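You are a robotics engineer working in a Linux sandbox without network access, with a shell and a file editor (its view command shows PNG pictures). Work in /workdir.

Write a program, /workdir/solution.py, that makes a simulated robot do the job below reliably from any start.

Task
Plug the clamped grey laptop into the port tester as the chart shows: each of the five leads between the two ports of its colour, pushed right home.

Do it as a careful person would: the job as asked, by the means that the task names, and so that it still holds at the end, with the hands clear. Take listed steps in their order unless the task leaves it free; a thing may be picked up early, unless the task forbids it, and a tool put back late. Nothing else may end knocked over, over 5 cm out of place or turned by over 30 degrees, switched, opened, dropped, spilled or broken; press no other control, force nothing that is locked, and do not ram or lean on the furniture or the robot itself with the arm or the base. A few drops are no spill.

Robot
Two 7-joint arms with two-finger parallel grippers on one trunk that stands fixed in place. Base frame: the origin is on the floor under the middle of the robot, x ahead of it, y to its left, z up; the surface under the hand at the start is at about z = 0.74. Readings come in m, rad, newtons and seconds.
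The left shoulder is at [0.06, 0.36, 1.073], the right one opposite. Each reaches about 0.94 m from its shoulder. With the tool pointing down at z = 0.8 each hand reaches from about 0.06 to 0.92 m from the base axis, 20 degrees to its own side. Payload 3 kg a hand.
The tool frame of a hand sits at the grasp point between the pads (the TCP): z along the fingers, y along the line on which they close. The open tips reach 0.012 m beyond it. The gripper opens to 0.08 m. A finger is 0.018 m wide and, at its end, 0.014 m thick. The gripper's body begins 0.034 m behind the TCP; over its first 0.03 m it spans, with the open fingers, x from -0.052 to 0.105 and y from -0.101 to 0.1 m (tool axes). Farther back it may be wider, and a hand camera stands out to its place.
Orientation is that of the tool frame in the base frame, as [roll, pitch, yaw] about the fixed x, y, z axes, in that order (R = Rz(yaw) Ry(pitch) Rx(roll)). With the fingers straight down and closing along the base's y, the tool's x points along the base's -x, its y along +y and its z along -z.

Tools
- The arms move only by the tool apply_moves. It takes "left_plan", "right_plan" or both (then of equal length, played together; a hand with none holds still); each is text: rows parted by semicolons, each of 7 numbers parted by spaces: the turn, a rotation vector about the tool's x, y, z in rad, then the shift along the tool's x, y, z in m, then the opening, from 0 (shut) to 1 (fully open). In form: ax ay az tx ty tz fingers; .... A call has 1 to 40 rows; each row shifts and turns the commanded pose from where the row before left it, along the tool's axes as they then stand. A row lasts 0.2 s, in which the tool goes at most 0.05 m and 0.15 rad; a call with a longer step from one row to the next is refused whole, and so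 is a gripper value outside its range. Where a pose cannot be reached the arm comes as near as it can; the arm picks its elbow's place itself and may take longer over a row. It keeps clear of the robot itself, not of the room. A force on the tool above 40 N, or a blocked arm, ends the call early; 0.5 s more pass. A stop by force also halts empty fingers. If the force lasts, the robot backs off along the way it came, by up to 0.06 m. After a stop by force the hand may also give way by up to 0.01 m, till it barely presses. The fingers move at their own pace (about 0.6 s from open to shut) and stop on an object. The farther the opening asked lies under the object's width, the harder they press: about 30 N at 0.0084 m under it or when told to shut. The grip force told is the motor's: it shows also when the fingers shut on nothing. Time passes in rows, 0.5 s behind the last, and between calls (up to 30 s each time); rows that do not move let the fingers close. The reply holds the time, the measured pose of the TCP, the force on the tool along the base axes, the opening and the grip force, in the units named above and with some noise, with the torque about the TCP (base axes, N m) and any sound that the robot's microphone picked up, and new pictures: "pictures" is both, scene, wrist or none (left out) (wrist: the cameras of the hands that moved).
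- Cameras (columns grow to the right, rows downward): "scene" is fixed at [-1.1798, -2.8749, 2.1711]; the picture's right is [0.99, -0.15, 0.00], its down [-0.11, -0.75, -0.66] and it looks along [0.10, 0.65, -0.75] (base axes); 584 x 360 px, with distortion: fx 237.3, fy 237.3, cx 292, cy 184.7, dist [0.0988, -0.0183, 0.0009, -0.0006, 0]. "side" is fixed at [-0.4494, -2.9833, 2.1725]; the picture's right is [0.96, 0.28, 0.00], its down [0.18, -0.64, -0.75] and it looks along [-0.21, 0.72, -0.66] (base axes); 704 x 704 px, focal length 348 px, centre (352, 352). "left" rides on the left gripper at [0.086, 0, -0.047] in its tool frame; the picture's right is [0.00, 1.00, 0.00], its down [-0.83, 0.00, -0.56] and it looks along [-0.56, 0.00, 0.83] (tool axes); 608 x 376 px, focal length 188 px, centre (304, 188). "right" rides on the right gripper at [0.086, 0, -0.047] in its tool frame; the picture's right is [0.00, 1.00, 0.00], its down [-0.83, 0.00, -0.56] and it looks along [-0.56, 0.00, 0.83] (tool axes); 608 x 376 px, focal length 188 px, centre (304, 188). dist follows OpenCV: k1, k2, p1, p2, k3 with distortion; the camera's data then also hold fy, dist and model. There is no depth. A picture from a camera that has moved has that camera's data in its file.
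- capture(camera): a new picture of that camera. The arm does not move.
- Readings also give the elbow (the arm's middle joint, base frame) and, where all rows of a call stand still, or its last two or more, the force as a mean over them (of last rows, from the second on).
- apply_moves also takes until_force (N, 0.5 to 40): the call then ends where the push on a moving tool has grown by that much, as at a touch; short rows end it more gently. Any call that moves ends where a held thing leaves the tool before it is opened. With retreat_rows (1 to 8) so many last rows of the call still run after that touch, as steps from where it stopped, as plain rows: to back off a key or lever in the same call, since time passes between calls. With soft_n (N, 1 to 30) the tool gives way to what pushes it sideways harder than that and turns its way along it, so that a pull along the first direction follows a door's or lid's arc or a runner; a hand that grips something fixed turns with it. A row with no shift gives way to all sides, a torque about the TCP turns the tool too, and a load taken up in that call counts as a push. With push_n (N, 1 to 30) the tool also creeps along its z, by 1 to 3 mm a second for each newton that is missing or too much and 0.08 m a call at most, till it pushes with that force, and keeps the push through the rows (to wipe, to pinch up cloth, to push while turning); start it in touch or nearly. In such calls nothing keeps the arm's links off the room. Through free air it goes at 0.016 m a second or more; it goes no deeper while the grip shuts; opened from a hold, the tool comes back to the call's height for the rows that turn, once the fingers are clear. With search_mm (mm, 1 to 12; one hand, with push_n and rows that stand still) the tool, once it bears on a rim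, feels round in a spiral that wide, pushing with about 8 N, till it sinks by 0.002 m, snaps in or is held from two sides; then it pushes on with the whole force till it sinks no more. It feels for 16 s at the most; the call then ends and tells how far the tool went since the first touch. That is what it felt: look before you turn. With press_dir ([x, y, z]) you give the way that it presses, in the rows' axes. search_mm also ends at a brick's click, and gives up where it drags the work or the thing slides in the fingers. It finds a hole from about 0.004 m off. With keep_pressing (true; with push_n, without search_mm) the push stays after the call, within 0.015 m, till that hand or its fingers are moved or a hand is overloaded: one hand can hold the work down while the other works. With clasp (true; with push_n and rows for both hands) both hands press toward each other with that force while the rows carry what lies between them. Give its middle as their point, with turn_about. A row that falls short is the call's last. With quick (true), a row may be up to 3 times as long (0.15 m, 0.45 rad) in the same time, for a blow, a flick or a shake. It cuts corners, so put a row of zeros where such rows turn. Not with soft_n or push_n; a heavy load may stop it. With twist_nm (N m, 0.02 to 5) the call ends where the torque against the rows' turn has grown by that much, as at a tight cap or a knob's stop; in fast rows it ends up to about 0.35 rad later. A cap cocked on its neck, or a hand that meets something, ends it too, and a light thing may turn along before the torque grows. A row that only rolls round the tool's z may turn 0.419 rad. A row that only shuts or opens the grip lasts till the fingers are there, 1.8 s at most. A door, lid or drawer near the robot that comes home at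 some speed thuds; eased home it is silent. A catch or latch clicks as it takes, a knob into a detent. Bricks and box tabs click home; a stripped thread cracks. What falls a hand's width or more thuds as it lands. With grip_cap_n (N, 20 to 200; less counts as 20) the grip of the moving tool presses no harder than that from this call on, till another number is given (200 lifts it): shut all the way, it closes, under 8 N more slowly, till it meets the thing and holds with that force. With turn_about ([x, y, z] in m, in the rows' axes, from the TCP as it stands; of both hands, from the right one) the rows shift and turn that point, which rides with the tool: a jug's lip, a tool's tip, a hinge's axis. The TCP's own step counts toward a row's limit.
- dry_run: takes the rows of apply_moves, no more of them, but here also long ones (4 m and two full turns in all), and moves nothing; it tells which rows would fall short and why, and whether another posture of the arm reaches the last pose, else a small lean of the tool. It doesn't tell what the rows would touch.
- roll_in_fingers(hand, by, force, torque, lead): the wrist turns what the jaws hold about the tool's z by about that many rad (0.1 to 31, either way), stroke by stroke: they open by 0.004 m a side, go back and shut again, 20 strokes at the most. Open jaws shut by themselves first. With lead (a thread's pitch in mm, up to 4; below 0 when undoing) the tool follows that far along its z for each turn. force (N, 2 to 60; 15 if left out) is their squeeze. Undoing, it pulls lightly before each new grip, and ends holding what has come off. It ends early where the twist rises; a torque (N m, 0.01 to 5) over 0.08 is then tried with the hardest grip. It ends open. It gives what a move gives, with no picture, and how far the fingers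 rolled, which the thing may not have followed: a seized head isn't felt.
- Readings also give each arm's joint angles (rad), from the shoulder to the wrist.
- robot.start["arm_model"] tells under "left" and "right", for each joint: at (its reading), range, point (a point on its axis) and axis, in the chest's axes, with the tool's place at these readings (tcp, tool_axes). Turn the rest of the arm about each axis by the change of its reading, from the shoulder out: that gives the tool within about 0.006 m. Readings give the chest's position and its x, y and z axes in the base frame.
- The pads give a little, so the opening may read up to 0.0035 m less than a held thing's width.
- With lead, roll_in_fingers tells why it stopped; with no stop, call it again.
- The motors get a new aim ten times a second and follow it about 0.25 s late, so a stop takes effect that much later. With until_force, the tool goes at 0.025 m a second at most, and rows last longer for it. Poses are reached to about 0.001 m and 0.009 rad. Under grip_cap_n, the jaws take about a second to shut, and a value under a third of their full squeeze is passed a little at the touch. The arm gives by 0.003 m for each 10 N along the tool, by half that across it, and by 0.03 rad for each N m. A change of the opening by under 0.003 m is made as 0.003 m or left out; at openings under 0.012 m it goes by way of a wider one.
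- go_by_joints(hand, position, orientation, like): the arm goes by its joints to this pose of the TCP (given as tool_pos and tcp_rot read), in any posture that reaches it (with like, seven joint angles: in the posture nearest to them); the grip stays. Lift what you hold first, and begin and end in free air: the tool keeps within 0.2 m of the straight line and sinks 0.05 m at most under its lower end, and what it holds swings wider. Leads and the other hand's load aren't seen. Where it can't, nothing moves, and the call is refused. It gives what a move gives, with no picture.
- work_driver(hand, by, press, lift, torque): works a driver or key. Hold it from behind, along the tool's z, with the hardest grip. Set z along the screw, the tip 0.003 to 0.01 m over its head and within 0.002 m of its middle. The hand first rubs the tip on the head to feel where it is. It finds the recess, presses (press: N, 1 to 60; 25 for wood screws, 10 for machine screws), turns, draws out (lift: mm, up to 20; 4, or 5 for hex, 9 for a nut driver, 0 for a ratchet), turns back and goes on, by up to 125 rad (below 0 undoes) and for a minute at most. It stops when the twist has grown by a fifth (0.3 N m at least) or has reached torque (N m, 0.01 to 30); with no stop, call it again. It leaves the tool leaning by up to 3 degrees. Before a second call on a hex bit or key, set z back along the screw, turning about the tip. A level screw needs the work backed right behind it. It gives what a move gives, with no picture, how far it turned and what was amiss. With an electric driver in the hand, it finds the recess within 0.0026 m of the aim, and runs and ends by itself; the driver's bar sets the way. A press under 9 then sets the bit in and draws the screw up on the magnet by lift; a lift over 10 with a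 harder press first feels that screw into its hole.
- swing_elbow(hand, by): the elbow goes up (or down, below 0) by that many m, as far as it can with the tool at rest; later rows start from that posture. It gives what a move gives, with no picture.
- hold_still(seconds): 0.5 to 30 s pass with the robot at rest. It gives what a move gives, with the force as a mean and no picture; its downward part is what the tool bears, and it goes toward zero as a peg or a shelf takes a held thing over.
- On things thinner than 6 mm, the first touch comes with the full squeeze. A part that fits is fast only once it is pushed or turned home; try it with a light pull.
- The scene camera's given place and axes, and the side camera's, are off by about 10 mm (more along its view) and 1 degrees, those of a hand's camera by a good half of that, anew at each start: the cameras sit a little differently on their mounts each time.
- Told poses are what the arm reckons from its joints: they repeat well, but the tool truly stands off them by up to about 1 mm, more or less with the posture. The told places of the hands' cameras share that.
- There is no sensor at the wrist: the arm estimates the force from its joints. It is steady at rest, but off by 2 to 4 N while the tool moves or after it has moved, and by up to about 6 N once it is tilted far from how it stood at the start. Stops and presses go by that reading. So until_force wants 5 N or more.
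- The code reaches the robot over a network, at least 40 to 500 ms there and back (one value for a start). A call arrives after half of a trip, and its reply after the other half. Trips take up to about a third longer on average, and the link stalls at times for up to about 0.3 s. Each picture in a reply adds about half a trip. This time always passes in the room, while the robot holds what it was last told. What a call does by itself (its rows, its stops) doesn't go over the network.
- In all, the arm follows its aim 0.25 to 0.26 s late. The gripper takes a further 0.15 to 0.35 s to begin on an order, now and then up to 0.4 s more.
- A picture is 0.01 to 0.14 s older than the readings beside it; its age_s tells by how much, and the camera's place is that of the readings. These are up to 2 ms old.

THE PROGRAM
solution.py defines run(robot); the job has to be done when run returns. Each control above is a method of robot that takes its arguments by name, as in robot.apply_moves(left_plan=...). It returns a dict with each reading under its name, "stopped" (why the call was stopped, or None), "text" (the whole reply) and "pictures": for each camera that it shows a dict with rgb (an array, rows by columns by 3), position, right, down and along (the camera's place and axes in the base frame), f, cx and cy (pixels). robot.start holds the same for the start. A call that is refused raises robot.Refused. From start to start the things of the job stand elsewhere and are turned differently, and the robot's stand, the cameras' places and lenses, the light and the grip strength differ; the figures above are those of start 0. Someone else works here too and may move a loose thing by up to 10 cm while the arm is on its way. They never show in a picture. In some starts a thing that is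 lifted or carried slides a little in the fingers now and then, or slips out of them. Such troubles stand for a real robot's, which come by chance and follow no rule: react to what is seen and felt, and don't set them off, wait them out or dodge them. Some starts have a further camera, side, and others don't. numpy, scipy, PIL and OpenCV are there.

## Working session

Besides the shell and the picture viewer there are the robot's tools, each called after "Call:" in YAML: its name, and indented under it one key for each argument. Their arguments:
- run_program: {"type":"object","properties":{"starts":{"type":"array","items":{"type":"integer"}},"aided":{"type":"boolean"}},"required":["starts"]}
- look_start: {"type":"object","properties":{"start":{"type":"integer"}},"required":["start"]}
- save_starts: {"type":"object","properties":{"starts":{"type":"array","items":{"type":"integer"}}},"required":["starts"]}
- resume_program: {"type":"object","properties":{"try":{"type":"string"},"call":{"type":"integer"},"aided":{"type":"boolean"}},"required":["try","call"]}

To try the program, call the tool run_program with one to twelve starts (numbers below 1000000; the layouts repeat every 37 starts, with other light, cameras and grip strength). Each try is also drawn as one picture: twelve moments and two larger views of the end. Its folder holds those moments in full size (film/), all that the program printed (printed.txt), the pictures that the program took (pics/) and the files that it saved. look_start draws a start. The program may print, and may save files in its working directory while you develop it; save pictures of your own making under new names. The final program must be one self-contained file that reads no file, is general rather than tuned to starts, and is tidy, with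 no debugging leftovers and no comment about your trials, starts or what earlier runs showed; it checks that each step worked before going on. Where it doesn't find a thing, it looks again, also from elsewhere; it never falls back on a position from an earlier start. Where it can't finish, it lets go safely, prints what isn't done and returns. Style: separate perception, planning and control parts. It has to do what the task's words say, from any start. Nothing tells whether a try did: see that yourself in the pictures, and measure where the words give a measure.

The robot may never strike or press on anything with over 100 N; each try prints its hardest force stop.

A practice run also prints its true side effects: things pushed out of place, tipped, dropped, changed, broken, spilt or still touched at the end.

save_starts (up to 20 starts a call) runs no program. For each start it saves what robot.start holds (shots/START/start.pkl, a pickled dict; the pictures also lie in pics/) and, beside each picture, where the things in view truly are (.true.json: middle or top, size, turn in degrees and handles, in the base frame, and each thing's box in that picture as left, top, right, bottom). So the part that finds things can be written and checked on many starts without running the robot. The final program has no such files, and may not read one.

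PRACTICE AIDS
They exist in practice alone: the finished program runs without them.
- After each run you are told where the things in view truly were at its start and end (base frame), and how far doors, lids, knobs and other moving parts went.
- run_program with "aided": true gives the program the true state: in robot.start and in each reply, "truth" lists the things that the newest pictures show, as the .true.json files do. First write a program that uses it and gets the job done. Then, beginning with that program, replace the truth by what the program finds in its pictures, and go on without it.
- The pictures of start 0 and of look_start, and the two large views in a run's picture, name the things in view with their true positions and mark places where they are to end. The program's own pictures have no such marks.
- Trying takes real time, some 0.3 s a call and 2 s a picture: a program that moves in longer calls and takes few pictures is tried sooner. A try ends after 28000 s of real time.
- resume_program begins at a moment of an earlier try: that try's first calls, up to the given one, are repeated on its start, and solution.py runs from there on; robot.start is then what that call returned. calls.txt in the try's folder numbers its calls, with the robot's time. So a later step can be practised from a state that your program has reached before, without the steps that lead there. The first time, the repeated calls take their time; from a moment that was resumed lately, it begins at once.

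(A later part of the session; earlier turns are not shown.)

```bash
cd /workdir; ls; ls dev dev/src runs; wc -l dev/src/*.py; cat dev/build.sh; cat dev/src/10_head.py dev/src/20_view.py
```

```text
dev
pics
runs
shots
solution.py
start0
view
dev:
aim.py
ba0.py
base.py
brief.py
build.sh
cal0.pkl
colstat.py
crops.py
debug.py
exp_collect.py
exp_elbow.py
geom.py
lib.py
mont.py
sheet.py
src
t_cal.py
t_plan.py
tri.py
truthplot.py

dev/src:
10_head.py
20_view.py
30_table.py
40_plan.py
60_arm.py
70_job.py

runs:
002_start1
004_start0
005_start0
006_start0
007_start0
008_start0
009_start0
009_start1
009_start6
010_start0
011_start1
011_start13
011_start18
011_start27
011_start32
011_start6
012_start6
  109 dev/src/10_head.py
  235 dev/src/20_view.py
  161 dev/src/30_table.py
  210 dev/src/40_plan.py
   88 dev/src/60_arm.py
  181 dev/src/70_job.py
  984 total
#!/bin/bash
# usage: build.sh [extra files...]
cd /workdir; cat dev/src/*.py "$@" > solution.py; python3 -c "import ast;ast.parse(open('solution.py').read())"
"""Plug the laptop into the port tester: five leads, each between the two ports of its colour.

The two rows of ports are found with the hand cameras, which are calibrated on them. Then, plug by
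plug, the table is surveyed, a grasp is planned, and the plug is picked up and pushed home until it
snaps. Plugs that can't be taken as they lie are first moved to a better place.
"""
import itertools
from collections import Counter
from dataclasses import dataclass, field, replace

import cv2
import numpy as np
from scipy.optimize import least_squares, linear_sum_assignment, minimize
from scipy.spatial.transform import Rotation

# ----------------------------------------------------------------------------------------------
# Dimensions of the things and of the hand (m)
# ----------------------------------------------------------------------------------------------


@dataclass(frozen=True)
class Kind:
    """One sort of plug. Lengths run along its axis from the middle of the whole plug."""
    width: float
    height: float
    rear: float
    front: float
    tip: float
    hole: tuple
    round_nose: bool


KINDS = {
    'yellow': Kind(0.012, 0.011, -0.013, 0.014, 0.023, (0.0065, 0.0065), True),
    'blue': Kind(0.015, 0.014, -0.0135, 0.0115, 0.023, (0.0125, 0.009), False),
    'red': Kind(0.021, 0.011, -0.013, 0.014, 0.0225, (0.015, 0.0055), False),
    'white': Kind(0.017, 0.010, -0.0125, 0.0145, 0.0225, (0.013, 0.0055), False),
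    'green': Kind(0.010, 0.010, -0.014, 0.010, 0.0235, (0.0045, 0.0045), True),
}
COLOURS = tuple(KINDS)
SLEEVE_LENGTH = 0.010
CORD_RADIUS = 0.0021
CORD_LENGTH = 0.47

NOMINAL_TABLE_Z = 0.74
PORT_HEIGHT = 0.051
PORT_PITCH = 0.042
PLATE_SIZE = (0.031, 0.020)
DEVICE_HALF_WIDTH = 0.108
DEVICE_DEPTH = 0.12
DEVICE_TOP = 0.028
TABLE_DEPTH = 0.32
TABLE_MARGIN = 0.30
CORD_STEP = 0.005
PLUG_QUALITY = 0.66

SIDES = ('left', 'right')
SHOULDERS = {'left': np.array([0.06, 0.36, 1.073]), 'right': np.array([0.06, -0.36, 1.073])}
FULL_OPENING = 0.08
FINGER_TIP = 0.012
FINGER_WIDTH = 0.018
FINGER_THICKNESS = 0.0145
UP = np.array([0.0, 0.0, 1.0])
FINGERS_DOWN = np.diag([-1.0, 1.0, -1.0])


def heading_vector(yaw):
    return np.array([np.cos(yaw), np.sin(yaw), 0.0])


def wrap(angle):
    return (angle + np.pi) % (2 * np.pi) - np.pi


def frame(yaw, pitch=0.0, roll=0.0):
    """Axes of a thing that points along yaw, nose up by pitch."""
    return Rotation.from_euler('ZYX', [yaw, -pitch, roll]).as_matrix()


def box_corners(low, high):
    return np.array(list(itertools.product(*zip(low, high))))


@dataclass(frozen=True)
class Pose:
    """A hand with its fingers down and its camera looking along yaw.

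    The tips are swung ahead by tilt, and then to the left by roll.
    """
    position: np.ndarray
    yaw: float = 0.0
    tilt: float = 0.0
    roll: float = 0.0

    @property
    def angles(self):
        return np.array([self.yaw, self.tilt, self.roll])

    @property
    def axes(self):
        return frame(self.yaw, 0.0, self.roll) @ frame(0.0, self.tilt) @ FINGERS_DOWN

    def shifted(self, offset):
        return replace(self, position=self.position + offset)

    def at_height(self, z):
        return self.shifted(UP * (z - self.position[2]))


# ----------------------------------------------------------------------------------------------
# Perception
# ----------------------------------------------------------------------------------------------

TABLE_TINT = np.float32([0.513, 0.427, 0.333])
CONTRAST = {'yellow': np.float32([1, 1, -1]), 'blue': np.float32([-1, 0, 2]), 'red': np.float32([2, -1, 0]),
            'white': np.float32([1, 1, 1]), 'green': np.float32([-1, 2, 0])}


class Camera:
    """What is learnt about a hand camera: its offset on the mount, and how it renders the table."""

    def __init__(self):
        self.mount = np.zeros(6)
        self.table_rgb = np.array([100.0, 82.0, 60.0], np.float32)


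class View:
    """One picture and the geometry that goes with it."""

    def __init__(self, picture, camera, fingers=()):
        self.rgb = np.asarray(picture['rgb'])
        self.camera = camera
        self.fingers = list(fingers)
        self.told_origin = np.asarray(picture['position'], float)
        self.told_axes = np.stack([picture[name] for name in ('right', 'down', 'along')], 1)
        self.focal = picture['f']
        self.centre = np.array([picture['cx'], picture['cy']]) - 0.5
        self.cover_maps = None

    def pose(self, mount=None):
        mount = self.camera.mount if mount is None else mount
        return (self.told_origin + self.told_axes @ mount[:3],
                self.told_axes @ Rotation.from_rotvec(mount[3:]).as_matrix())

    def project(self, points, mount=None):
        origin, axes = self.pose(mount)
        local = (points - origin) @ axes
        return local[..., :2] / np.maximum(local[..., 2:], 1e-4) * self.focal + self.centre

    def shows(self, points, border=0):
        pixels = self.project(points)
        limit = np.array(self.rgb.shape[1::-1]) - 1 - border
        return np.all((pixels >= border) & (pixels <= limit), axis=-1)

    def sample(self, image, points):
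        """Values of an image of this view at a two-dimensional array of points in space."""
        pixels = np.clip(self.project(points), -9, 9999).astype(np.float32)
        return cv2.remap(image, pixels[..., 0], pixels[..., 1], cv2.INTER_LINEAR)

    def pixel_size(self, points):
        """The length that one pixel spans at these points."""
        return np.linalg.norm(points - self.pose()[0], axis=-1) / self.focal

    def unobstructed(self, solids=()):
        """1 at the pixels that show neither the fingers nor one of the solids (sets of corners)."""
        mask = np.ones(self.rgb.shape[:2], np.float32)
        for corners in [*self.fingers, *solids]:
            outline = cv2.convexHull(np.clip(self.project(corners), -9999, 9999).astype(np.int32))
            cv2.fillConvexPoly(mask, outline, 0)
        return cv2.erode(mask, np.ones((3, 3)))

    def balanced(self):
        """The picture scaled so that white plastic in full light reads 1 in each channel."""
        image = cv2.GaussianBlur(self.rgb.astype(np.float32), (0, 0), 0.6) / self.camera.table_rgb
        level = image.mean(-1)
        like_table = (np.ptp(image, axis=-1) < 0.1 * level) & (level > 0.5) & (level < 1.5)
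        exposure = np.median(level[like_table]) if like_table.mean() > 0.03 else 1.0
        return image * TABLE_TINT / exposure

    def cover(self, colour):
        """For each pixel, how much of it is covered by that colour (0 to 1)."""
        if self.cover_maps is None:
            self.cover_maps = colour_cover(self.balanced())
        return self.cover_maps[colour]


def ramp(value, low, high):
    return np.clip((value - low) / (high - low), 0, 1).astype(np.float32)


def colour_cover(image):
    red, green, blue = np.moveaxis(image, -1, 0)

    def excess(more, less):
        return (more - less) / (more + less + 0.05)

    return {
        'yellow': ramp(excess(green, blue), 0.15, 0.5) * ramp(excess(red, green), -0.08, 0.0),
        'blue': ramp(excess(blue, red), -0.05, 0.38) * ramp(excess(blue, green), 0.0, 0.1)
        * ramp(blue - red, 0.02, 0.08),
        'red': ramp(excess(red, green), 0.12, 0.42),
        'white': ramp(image.min(-1), 0.40, 0.78),
        'green': ramp(excess(green, red), -0.04, 0.28) * ramp(excess(green, blue), 0.10, 0.17),
    }


def level_grid(xs, ys, z):
    x, y = np.meshgrid(xs, ys, indexing='ij')
    return np.stack([x, y, np.full_like(x, z)], -1)


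def measure_table_colour(view):
    """Median colour of the bare table ahead of the robot."""
    points = level_grid(np.arange(0.44, 0.56, 0.005), np.arange(-0.2, 0.3, 0.005), NOMINAL_TABLE_Z)
    return np.median(view.sample(view.rgb, points)[view.shows(points)], axis=0).astype(np.float32)


@dataclass
class Device:
    """A box with a row of five ports in its face. The colours run from right to left."""
    centre: np.ndarray
    yaw: float
    colours: tuple
    seated: set = field(default_factory=set)

    @property
    def axes(self):
        return frame(self.yaw)

    def offset(self, colour):
        return PORT_PITCH * (self.colours.index(colour) - 2)

    def port(self, colour):
        return self.centre + self.axes[:, 1] * self.offset(colour)

    def face_points(self, middle, half_width, half_height, step):
        across, up = np.meshgrid(np.arange(-half_width, half_width + step / 2, step),
                                 np.arange(-half_height, half_height + step / 2, step))
        return middle + across[..., None] * self.axes[:, 1] + up[..., None] * UP

    def boxes(self):
        """The body and each seated plug as (low corner, high corner) in the device's own axes."""
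        boxes = [((0, -DEVICE_HALF_WIDTH, -PORT_HEIGHT), (DEVICE_DEPTH, DEVICE_HALF_WIDTH, DEVICE_TOP))]
        for colour in self.seated:
            kind, middle = KINDS[colour], self.offset(colour)
            boxes.append(((kind.rear - kind.front - SLEEVE_LENGTH, middle - kind.width / 2, -kind.height / 2),
                          (0, middle + kind.width / 2, kind.height / 2)))
        return boxes

    def solids(self):
        return [self.centre + box_corners(*box) @ self.axes.T for box in self.boxes()]


def find_port_rows(view):
    """Rough places of the rows of five differently coloured plates in a distant view."""
    step = 0.003
    pitch, wing = round(PORT_PITCH / step), round(0.011 / step)
    points = level_grid(np.arange(0.48, 0.88, step), np.arange(-0.55, 0.6, step),
                        NOMINAL_TABLE_Z + PORT_HEIGHT)
    slots = []
    for colour in COLOURS:
        cover = view.sample(view.cover(colour), points)

        def beside(cells):
            return np.roll(cover, cells, 1), np.roll(cover, -cells, 1)

        plate = np.minimum(*beside(wing - 1)) - np.maximum(*beside(pitch))
        slots.append([np.roll(plate, (2 - slot) * pitch, 1) for slot in range(5)])
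    slots = np.array(slots)
    score = cv2.GaussianBlur((slots.max(0).mean(0) + slots.max(1).mean(0)) / 2, (0, 0), 1.0)
    rows = []
    for _ in range(2):
        i, j = np.unravel_index(score.argmax(), score.shape)
        if score[i, j] < 0.25:
            break
        order = linear_sum_assignment(-slots[:, :, i, j].T)[1]
        rows.append(Device(points[i, j].copy(), 0.0, tuple(COLOURS[k] for k in order)))
        score[:, max(0, j - 5 * pitch):j + 5 * pitch] = 0
    return sorted(rows, key=lambda row: -row.centre[1])


def plate_template(colour, half_width, half_height, step):
    across, up = np.meshgrid(np.arange(-half_width, half_width + step / 2, step),
                             np.arange(-half_height, half_height + step / 2, step))
    kind = KINDS[colour]
    radial = np.hypot if kind.round_nose else np.maximum
    hole = radial(abs(across) / kind.hole[0], abs(up) / kind.hole[1]) < 0.5
    plate = (abs(across) < PLATE_SIZE[0] / 2) & (abs(up) < PLATE_SIZE[1] / 2)
    return cv2.GaussianBlur((plate & ~hole).astype(np.float32), (0, 0), 0.0007 / step)


def best_shift(view, device, colours, leeway, fine):
    """How far these ports together are seen off their places on the face, and how well they match."""
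    step, half = (0.0002, (0.013, 0.008)) if fine else (0.0005, (0.020, 0.013))
    total = 0
    for colour in colours:
        image = view.rgb.astype(np.float32) @ CONTRAST[colour] if fine else view.cover(colour)
        points = device.face_points(device.port(colour), half[0] + leeway, half[1] + leeway, step)
        total = total + cv2.matchTemplate(view.sample(image, points), plate_template(colour, *half, step),
                                          cv2.TM_CCOEFF_NORMED)
    _, quality, _, (column, row) = cv2.minMaxLoc(total / len(colours))
    return (column * step - leeway) * device.axes[:, 1] + (row * step - leeway) * UP, quality


def sight_ports(view, device, leeway):
    """The pixels at which the middles of the ports are seen, as pairs (colour, pixel)."""
    colours = [colour for colour in device.colours if view.shows(device.port(colour), 12)]
    fine = leeway < 0.005
    groups = [[colour] for colour in colours] if fine else [colours] * (len(colours) > 2)
    sightings = []
    for group in groups:
        shift, quality = best_shift(view, device, group, leeway, fine)
        if quality > (0.8 if fine else 0.4):
            sightings += [(colour, view.project(device.port(colour) + shift)) for colour in group]
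    return sightings


def calibrate(camera, device, views, leeways):
    """Fit the camera's mount and the device's place to the ports in the views.

    Returns the number of sightings that agree with the result.
    """
    agreeing = 0
    for leeway in leeways:
        sightings = [(view, *sighting) for view in views for sighting in sight_ports(view, device, leeway)]
        if len(sightings) < 3:
            return 0

        def misfit(values):
            trial = Device(values[6:9], values[9], device.colours)
            errors = [view.project(trial.port(colour), values[:6]) - pixel
                      for view, colour, pixel in sightings]
            priors = [values[:3] / 0.006, values[3:6] / 0.012,
                      [(values[8] - NOMINAL_TABLE_Z - PORT_HEIGHT) / 0.002, values[9] / 0.1]]
            return np.concatenate(errors + [0.3 * np.concatenate(priors)])

        fit = least_squares(misfit, np.r_[camera.mount, device.centre, device.yaw],
                            loss='soft_l1', f_scale=0.5, x_scale=0.01)
        camera.mount, device.centre, device.yaw = fit.x[:6], fit.x[6:9], fit.x[9]
        errors = np.linalg.norm(fit.fun[:2 * len(sightings)].reshape(-1, 2), axis=1)
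        agreeing = int((errors < 0.8).sum())
    return agreeing
```

```bash
cd /workdir; cat dev/src/30_table.py
```

```text
@dataclass
class Plug:
    """A plug as it is seen, with the points of its cord from the sleeve on."""
    colour: str
    position: np.ndarray
    heading: float
    quality: float
    cord: np.ndarray = None


def plug_silhouette(colour, slant, along, across, blur):
    """How a plug covers the level plane through its axis, for rays that rise along slant."""
    kind = KINDS[colour]
    half, sleeve_end = kind.width / 2, kind.rear - SLEEVE_LENGTH
    nose = ([(kind.front, kind.hole[0] / 2), (kind.tip, kind.hole[0] / 2)], kind.hole[1] / 2,
            0.4 if colour == 'white' else 0.0)
    parts = [([(sleeve_end - 0.02, CORD_RADIUS), (sleeve_end, CORD_RADIUS)], 0.001, 1.0),
             ([(sleeve_end, 0.0025), (kind.rear, 0.0035)], 0.0015, 1.0),
             ([(kind.rear, 0.6 * half), (kind.rear + 0.005, half), (kind.front, half)], 0.42 * kind.height, 1.0)]
    parts.insert(len(parts) if slant[0] > 0 else 0, nose)
    zoom = 3
    step = (along[1] - along[0]) / zoom
    canvas = np.zeros((len(along) * zoom, len(across) * zoom), np.float32)
    for outline, half_height, value in parts:
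        corners = np.array([np.array([x, side * y]) + level * slant for x, y in outline
                            for side in (-1, 1) for level in (-half_height, half_height)])
        cells = (corners - (along[0], across[0])) / step + (zoom - 1) / 2
        cv2.fillConvexPoly(canvas, cv2.convexHull(np.int32(np.round(cells[:, ::-1]))), value)
    canvas = cv2.resize(canvas, (len(across), len(along)), interpolation=cv2.INTER_AREA)
    return cv2.GaussianBlur(canvas, (0, 0), blur / (step * zoom))


class Survey:
    """What a set of views shows of the leads."""

    STEP = 0.001

    def __init__(self, views, devices):
        self.views = views
        solids = [solid for device in devices for solid in device.solids()]
        self.clear = [view.unobstructed(solids) for view in views]
        self.evidence = {colour: [self.colour_evidence(view, clear, colour)
                                  for view, clear in zip(views, self.clear)] for colour in COLOURS}
        self.face = np.mean([device.centre[0] for device in devices])
        self.level = np.mean([device.centre[2] for device in devices]) - PORT_HEIGHT
        sides = [device.centre[1] for device in devices]
        self.corner = np.array([self.face - TABLE_DEPTH, min(sides) - TABLE_MARGIN])
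        self.grid = level_grid(np.arange(self.corner[0], self.face + 0.06, self.STEP),
                               np.arange(self.corner[1], max(sides) + TABLE_MARGIN, self.STEP),
                               self.level + 0.004)
        weights = [self.weight(index, self.grid) for index in range(len(views))]
        self.seen = sum(weights) > 0
        self.maps = {colour: sum(weight * view.sample(view.cover(colour), self.grid)
                                 for view, weight in zip(views, weights)) / (sum(weights) + 1e-9)
                     for colour in COLOURS}

    @staticmethod
    def colour_evidence(view, clear, colour):
        """The cover by a colour, with a middling value where something else may hide it."""
        others = np.max([view.cover(other) for other in COLOURS if other != colour], axis=0)
        return clear * np.maximum(view.cover(colour), 0.3 * others)

    def weight(self, index, points):
        """How well one of the views shows each of a two-dimensional array of points."""
        view = self.views[index]
        return np.float32(view.sample(self.clear[index], points) * (0.001 / view.pixel_size(points)) ** 6)

    def cells(self, points):
        """Row and column of the maps under each point."""
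        cells = np.round((points[..., :2] - self.corner) / self.STEP).astype(int)
        return tuple(np.moveaxis(np.clip(cells, 0, np.array(self.seen.shape) - 1), -1, 0))

    def match_plug(self, colour, position, headings, leeway):
        """The plug that fits the views best, with its middle within leeway of a position."""
        kind, step = KINDS[colour], self.STEP
        reach = round(leeway / step)
        along = np.arange(kind.rear - SLEEVE_LENGTH - 0.008, kind.tip + 0.008, step)
        half = round((kind.width / 2 + 0.009) / step)
        across = np.arange(-half, half + 1) * step
        patch = level_grid(along[0] + np.arange(-reach, len(along) + reach) * step,
                           np.arange(-half - reach, half + reach + 1) * step, 0.0)
        around = position + level_grid([-0.015, 0, 0.015], [-0.015, 0, 0.015], 0.0)
        weights = np.array([self.weight(index, around).min() for index in range(len(self.views))])
        best = Plug(colour, position, 0.0, -np.inf)
        if not weights.any():
            return best
        weights = np.where(weights > 0.1 * weights.max(), weights, 0)
        for heading in headings:
            axes, misfit = frame(heading), 0
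            for view, image, weight in zip(self.views, self.evidence[colour], weights / weights.sum()):
                if weight:
                    ray = (view.pose()[0] - position) @ axes
                    template = plug_silhouette(colour, ray[:2] / ray[2], along, across,
                                               0.8 * view.pixel_size(position))
                    errors = cv2.matchTemplate(view.sample(image, position + patch @ axes.T),
                                               template, cv2.TM_SQDIFF)
                    misfit = misfit + weight * errors / np.sum(template ** 2)
            row, column = np.unravel_index(misfit.argmin(), misfit.shape)
            if 1 - misfit[row, column] > best.quality:
                shift = axes @ (np.array([row - reach, column - reach, 0]) * step)
                best = Plug(colour, position + shift, wrap(heading), 1 - float(misfit[row, column]))
        return best

    def fit_plug(self, colour, position, headings, leeway):
        rough = self.match_plug(colour, position, headings, leeway)
        return self.match_plug(colour, rough.position, rough.heading + np.radians(np.arange(-9, 10, 3)), 0.003)

    def find_plugs(self, colour, count):
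        """Up to so many plugs of a colour that lie on the table, each with its cord."""
        thickness = cv2.GaussianBlur(self.maps[colour], (0, 0), 0.004 / self.STEP)
        candidates = []
        for _ in range(count + 6):
            _, peak, _, (column, row) = cv2.minMaxLoc(thickness)
            if peak < 0.3:
                break
            cv2.circle(thickness, (column, row), round(0.016 / self.STEP), 0, -1)
            position = np.r_[self.grid[row, column, :2], self.level + KINDS[colour].height / 2]
            candidates.append(self.fit_plug(colour, position, np.radians(np.arange(0, 360, 15)), 0.009))
        plugs = []
        for plug in sorted(candidates, key=lambda plug: -plug.quality):
            if plug.quality > PLUG_QUALITY and not any(overlap(plug, other) for other in plugs):
                plug.cord = self.trace_cord(plug)
                plugs.append(plug)
        return plugs[:count]

    def trace_cord(self, plug, length=0.26):
        """Follow the cord from a plug's sleeve for as long as it can be seen."""
        ridge = cv2.GaussianBlur(self.maps[plug.colour], (0, 0), 1.5)
        direction = plug.heading + np.pi
        points = [plug.position + heading_vector(direction) * (SLEEVE_LENGTH - KINDS[plug.colour].rear)]
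        turns = np.radians(np.arange(-40, 41, 4))
        ahead = np.arange(0.003, 0.015, 0.001)
        while len(points) * CORD_STEP < length:
            rays = np.array([heading_vector(direction + turn) for turn in turns])
            scores = ridge[self.cells(points[-1] + rays[:, None] * ahead[:, None])].mean(1) - 0.15 * turns ** 2
            if scores.max() < 0.2:
                break
            direction += turns[scores.argmax()]
            points.append(points[-1] + heading_vector(direction) * CORD_STEP)
        return np.array(points)

    def clutter(self, plug):
        """A map of all leads, without the given plug and the traced part of its cord."""
        kind = KINDS[plug.colour]
        maps = {colour: cover.copy() for colour, cover in self.maps.items()}
        rear, front, tip = plug.position + np.outer([kind.rear + 0.004, kind.front, kind.tip],
                                                    heading_vector(plug.heading))
        for colour, line, width in ((plug.colour, [rear, front], kind.width + 0.012),
                                    (plug.colour, [rear, *plug.cord], 0.011),
                                    ('white', [front, tip], kind.hole[0] + 0.008)):
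            cv2.polylines(maps[colour], [np.int32(np.c_[self.cells(np.array(line))[::-1]])], False, 0,
                          round(width / self.STEP))
        return np.max(list(maps.values()), axis=0)


def overlap(plug, other):
    """Whether two sightings are of the same plug."""
    along, across, _ = abs((plug.position - other.position) @ frame(other.heading))
    return along < 0.022 and across < 0.7 * KINDS[plug.colour].width
```

```bash
cd /workdir; cat dev/src/40_plan.py dev/src/60_arm.py
```

```text
# ----------------------------------------------------------------------------------------------
# Planning
# ----------------------------------------------------------------------------------------------


def outline(xs, ys, z):
    """Points along the sides of a rectangle in the tool's axes."""
    along_x, along_y = (np.linspace(low, high, int((high - low) / 0.012) + 2) for low, high in (xs, ys))
    return np.array([(x, y, z) for x in along_x for y in ys] + [(x, y, z) for x in xs for y in along_y])


HAND_POINTS = np.concatenate([
    outline((-0.022, 0.022), (-0.103, 0.103), -0.034),
    box_corners((-0.030, -0.103, -0.075), (0.030, 0.103, -0.075))[::2],
    box_corners((-0.052, -0.016, -0.085), (-0.030, 0.016, -0.040)),
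    outline((0.060, 0.115), (-0.025, 0.025), -0.043)])


def finger_corners(opening):
    """The corners of the two fingers in the tool's axes."""
    corners = np.array([(side * FINGER_WIDTH / 2, opening / 2 + out, z) for side in (-1, 1) for out, z in
                        ((0, FINGER_TIP), (FINGER_THICKNESS, FINGER_TIP), (0, -0.034), (0.028, -0.034))])
    return corners, corners * (1, -1, 1)


def hand_points(openings):
    """Points on the outside of the hand, one set for each opening."""
    shut = np.concatenate([HAND_POINTS, *finger_corners(0.0)])
    spread = np.concatenate([HAND_POINTS, *finger_corners(1.0)]) - shut
    return shut + openings[:, None, None] * spread


def clearance(points, devices):
    """For sets of points of a hand that comes down from above, the least room to a fixed thing."""
    room = np.min([points[..., 1] - min(device.centre[1] for device in devices),
                   max(device.centre[1] for device in devices) - points[..., 1]], axis=0) + TABLE_MARGIN
    for device in devices:
        x, y, z = np.moveaxis((points - device.centre) @ device.axes, -1, 0)
        room = np.minimum(room, DEVICE_DEPTH - 0.01 - x)
        for low, high in device.boxes():
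            room = np.minimum(room, np.max([low[0] - x, low[1] - y, y - high[1], z - high[2]], axis=0))
    return room.min(-1)


def reach_cost(side, positions, yaw, tilt):
    """0 where an arm takes these poses with ease, rising to infinity at the end of its range."""
    wrist = positions - 0.21 * Pose(np.zeros(3), yaw, tilt).axes[:, 2] - SHOULDERS[side]
    distance = np.hypot(wrist[..., 0], wrist[..., 1])
    stretch = np.hypot(distance - 0.088, wrist[..., 2])
    twist = (yaw - np.arctan2(wrist[..., 1], wrist[..., 0])) * (1 if side == 'left' else -1)
    possible = ((stretch < 0.695) & (distance > 0.2) & (twist < np.radians(108))
                & (twist > np.radians(-195)) & (abs(yaw) < np.radians(172)))
    return np.where(possible, np.maximum(stretch - 0.65, 0) * 20, np.inf)


@dataclass
class Grasp:
    """Where a hand comes down on a plug or its cord, and how far it is open then."""
    side: str
    pose: Pose
    opening: float
    width: float
    to_plug: np.ndarray
    backwards: bool
    cost: float


def grasps_at(point, heading, width, slips, survey, clutter, devices):
    """The best ways, for each hand, direction and tilt, to pinch a thing that lies along heading.

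    The fingers may come down askew or off-centre: they turn and centre the thing as they shut.
    """
    on_cord = width <= 2 * CORD_RADIUS
    skews = np.radians(np.arange(-60, 61, 12) if on_cord else np.arange(-45, 46, 9))
    slip, aside, play = (values.ravel() for values in
                         np.meshgrid(slips, np.arange(-0.030, 0.031, 0.006), (0.003, 0.0055)))
    patch = level_grid(np.arange(-0.010, 0.0101, 0.002), np.arange(-0.058, 0.0581, 0.002), 0.0).reshape(-1, 3)
    best = {}
    for skew, backwards, tilt in itertools.product(skews, (False, True), (0.0, 0.15, 0.3)):
        yaw = wrap(heading + skew + np.pi * backwards)
        level_axes, axes = frame(yaw), Pose(point, yaw, tilt).axes
        opening = FINGER_WIDTH * np.tan(abs(skew)) + width / np.cos(skew) + 2 * (abs(aside) + play)
        rise = survey.level + FINGER_TIP * np.cos(tilt) + FINGER_WIDTH / 2 * np.sin(tilt) - point[2]
        middles = point + np.outer(slip, heading_vector(heading)) + np.outer(aside, level_axes[:, 1])
        positions = middles + level_axes @ (-rise * np.tan(tilt), 0, rise)
        room = clearance(positions[:, None] + hand_points(opening) @ axes.T, devices)
        swept = abs(patch[:, 1]) < opening[:, None] / 2 + FINGER_THICKNESS + 0.002
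        litter = (clutter[survey.cells(middles[:, None] + patch @ level_axes.T)] * swept).sum(1) / 8
        cost = (litter + (skew / 0.75) ** 2 + abs(aside) * 20 + tilt + abs(slip - slips[0]) * 80
                + np.maximum(0.012 - room, 0) * 70 + (play.max() - play) * 100)
        cost[(room < 0.003) | (opening > FULL_OPENING)] = np.inf
        for side in SIDES:
            total = cost + reach_cost(side, positions, yaw, tilt)
            i, key = total.argmin(), (side, backwards, tilt)
            if total[i] < (best[key].cost if key in best else np.inf):
                to_plug = np.array([rise * np.tan(tilt) + (slip[i] if backwards else -slip[i]), 0, -rise])
                best[key] = Grasp(side, Pose(positions[i], yaw, tilt), opening[i], width, to_plug,
                                  backwards, float(total[i]))
    return list(best.values())


def holding_pose(grasp, position, heading):
    """The hand's pose that brings what it holds to this place and heading."""
    yaw = heading
    if grasp.backwards:
        yaw += np.pi if grasp.side == 'right' else -np.pi
    return Pose(position - frame(yaw) @ grasp.to_plug, yaw, grasp.pose.tilt)


def port_pose(grasp, device, colour, gap):
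    """The hand's pose with the plug's nose this far before its port."""
    middle = device.port(colour) - device.axes[:, 0] * (gap + KINDS[colour].tip)
    return holding_pose(grasp, middle, device.yaw)


def serving_side(device, colour):
    """The arm that is nearer to a port."""
    return min(SIDES, key=lambda side: np.linalg.norm(device.port(colour) - SHOULDERS[side]))


@dataclass
class Step:
    """Take a plug and push it into the device, or, if there is a parking pose, lay it down there."""
    plug: Plug
    device: Device
    grasp: Grasp
    parking: Pose
    cost: float
    action: str


def destinations(plugs, devices):
    """Pair the loose plugs of one lead with the devices, so that the lead won't cross itself."""
    free = [device for device in devices if plugs[0].colour not in device.seated]
    if len(plugs) < len(free):
        return [(plugs[0], min(free, key=lambda device: abs(device.centre[1] - plugs[0].position[1])))]
    left = np.cross(UP, sum(heading_vector(plug.heading) for plug in plugs) + (0.3, 0, 0))
    return list(zip(sorted(plugs, key=lambda plug: -plug.position @ left), free))


def parking_pose(plug, device, grasp, lag, survey, clutter, devices):
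    """Where to lay a plug down, held lag behind its middle, so that it can be taken squarely."""
    taker = serving_side(device, plug.colour)
    anchors = [other.port(plug.colour) - other.axes[:, 0] * 0.05 for other in devices
               if plug.colour in other.seated]
    spots = level_grid(np.arange(survey.corner[0] + max(0.07, lag + 0.025), survey.face - 0.10, 0.01),
                       plug.position[1] + np.arange(-0.3, 0.3, 0.01), plug.position[2]).reshape(-1, 3)
    if not len(spots):
        return None, np.inf
    litter = cv2.GaussianBlur(cv2.blur(clutter + ~survey.seen, (60, 55)), (0, 0), 5)[survey.cells(spots)]
    base = litter * 25 + np.linalg.norm(spots - plug.position, axis=1) * 3 + abs(spots[:, 1] - device.centre[1])
    for anchor in anchors:
        base[np.linalg.norm(spots - (0.03 + lag, 0, 0) - anchor, axis=1) > CORD_LENGTH - 0.07 - lag] = np.inf
    best = None, np.inf
    for heading in np.radians((0, -15, 15, -30, 30)):
        held = spots - heading_vector(heading) * lag
        pose = holding_pose(grasp, np.zeros(3), heading)
        cost = (base + abs(heading) + reach_cost(grasp.side, held + pose.position, pose.yaw, pose.tilt)
                + 2 * reach_cost(taker, spots, heading, 0.0))
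        if cost.min() < best[1]:
            place = pose.shifted(held[cost.argmin()]).at_height(grasp.pose.position[2])
            if clearance(place.position + HAND_POINTS @ place.axes.T, devices) > 0.005:
                best = place, float(cost.min())
    return best


def steps_for(plug, device, survey, devices):
    """All the ways in which work on this plug can go on."""
    kind, clutter = KINDS[plug.colour], survey.clutter(plug)
    steps = []
    grasps = grasps_at(plug.position, plug.heading, kind.width, (-0.003, -0.006, 0.001), survey, clutter, devices)
    for grasp in grasps:
        if not grasp.backwards:
            pose = port_pose(grasp, device, plug.colour, -0.015)
            cost = grasp.cost + float(reach_cost(grasp.side, pose.position, pose.yaw, pose.tilt))
            steps.append(Step(plug, device, grasp, None, cost, 'insert'))
        parking, cost = parking_pose(plug, device, grasp, 0.0, survey, clutter, devices)
        steps.append(Step(plug, device, grasp, parking, 1.0 + 0.5 * grasp.cost + 0.3 * cost, 'park'))
    for index in range(3, len(plug.cord) - 3, 3):
        lag = SLEEVE_LENGTH - kind.rear + index * CORD_STEP
        if min([step.cost for step in steps], default=np.inf) < 1.0 + 8 * lag:
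            break
        run = plug.cord[index - 2] - plug.cord[index + 2]
        point = np.r_[plug.cord[index, :2], survey.level + CORD_RADIUS]
        for grasp in grasps_at(point, np.arctan2(run[1], run[0]), 2 * CORD_RADIUS, (0.0,), survey, clutter, devices):
            parking, cost = parking_pose(plug, device, grasp, lag, survey, clutter, devices)
            steps.append(Step(plug, device, grasp, parking, 2.0 + 8 * lag + 0.5 * grasp.cost + 0.3 * cost, 'drag'))
    return [step for step in steps if np.isfinite(step.cost)]


def choose_step(leads, survey, devices, setbacks):
    """The next thing to do. Begun leads come first, then those that seated plugs would cover."""
    def urgency(plugs):
        begun = any(plugs[0].colour in device.seated for device in devices)
        return -begun, -max(plug.position[0] for plug in plugs)

    def cost(step):
        return step.cost + setbacks[step.plug.colour, step.action]

    choices = []
    for plugs in sorted(leads, key=urgency):
        steps = [step for plug, device in destinations(plugs, devices)
                 for step in steps_for(plug, device, survey, devices)]
        if steps:
            choices.append(min(steps, key=cost))
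            if cost(choices[-1]) < 4.5:
                break
    return min(choices, key=cost, default=None)


# ----------------------------------------------------------------------------------------------
# Control
# ----------------------------------------------------------------------------------------------


class Arms:
    """Both arms: turns poses into rows, and keeps the newest readings and the sounds heard."""

    MAX_ROWS = 40

    def __init__(self, robot):
        self.robot = robot
        self.reading = robot.start
        self.cameras = {side: Camera() for side in SIDES}
        self.opening = {side: self.width(side) for side in SIDES}
        self.sounds = Counter()

    def position(self, side):
        return np.array(self.reading[f'{side}_tool_pos'])

    def axes(self, side):
        return Rotation.from_euler('xyz', self.reading[f'{side}_tcp_rot']).as_matrix()

    def pose(self, side):
        yaw, roll, dip = Rotation.from_matrix(self.axes(side) @ FINGERS_DOWN).as_euler('ZXY')
        return Pose(self.position(side), yaw, -dip, roll)

    def width(self, side):
        return self.reading[f'{side}_grip_width']

    def look(self, side):
        fingers = [self.position(side) + corners @ self.axes(side).T
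                   for corners in finger_corners(self.width(side))]
        return View(self.robot.capture(camera=side)['pictures'][side], self.cameras[side], fingers)

    def rows_through(self, side, goals, step=0.045, turn=0.13):
        """Rows that lead from the present pose through the goals."""
        rows = []
        start, position, axes = self.pose(side), self.position(side), self.axes(side)
        for goal in goals:
            shift, swing = goal.position - start.position, goal.angles - start.angles
            count = int(max(np.linalg.norm(shift) / step, np.linalg.norm(swing) / turn)) + 1
            for share in np.arange(1, count + 1) / count:
                pose = Pose(start.position + share * shift, *start.angles + share * swing)
                spin = Rotation.from_matrix(axes.T @ pose.axes).as_rotvec()
                spin *= min(1.0, 0.149 / (np.linalg.norm(spin) + 1e-9))
                rows.append([*spin, *axes.T @ (pose.position - position), self.opening[side]])
                position, axes = pose.position, axes @ Rotation.from_rotvec(spin).as_matrix()
            start = goal
        return rows

    def rest_rows(self, side, count):
        return [[0.0] * 6 + [self.opening[side]]] * count

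    def play(self, plans, **options):
        """Play rows for one or both hands. Returns whether they ran to their end."""
        length = max(map(len, plans.values()))
        plans = {side: rows + self.rest_rows(side, length - len(rows)) for side, rows in plans.items()}
        for first in range(0, length, self.MAX_ROWS):
            texts = {f'{side}_plan': '; '.join(
                ' '.join(f'{value:.6f}' for value in (*row[:6], min(1.0, row[6] / FULL_OPENING)))
                for row in rows[first:first + self.MAX_ROWS]) for side, rows in plans.items()}
            self.reading = self.robot.apply_moves(**texts, **options)
            self.sounds.update(sound for sound in ('snap', 'pop') if sound in str(self.reading.get('heard')))
            if self.reading['stopped']:
                return False
        return True

    def move(self, side, *goals, step=0.045, **options):
        return self.play({side: self.rows_through(side, goals, step)}, **options)

    def move_both(self, goals):
        return self.play({side: self.rows_through(side, goals[side]) for side in goals})

    def shift(self, side, offset, **options):
        return self.move(side, self.pose(side).shifted(offset), **options)

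    def route(self, side, goal, height):
        """Poses that lead to a goal by way of at least this height."""
        here = self.pose(side)
        ends = [pose.at_height(height) for pose in (here, goal) if pose.position[2] < height - 0.005]
        return [*ends, goal]

    def set_opening(self, side, opening):
        self.opening[side] = opening
        return self.play({side: self.rest_rows(side, 2)})
```

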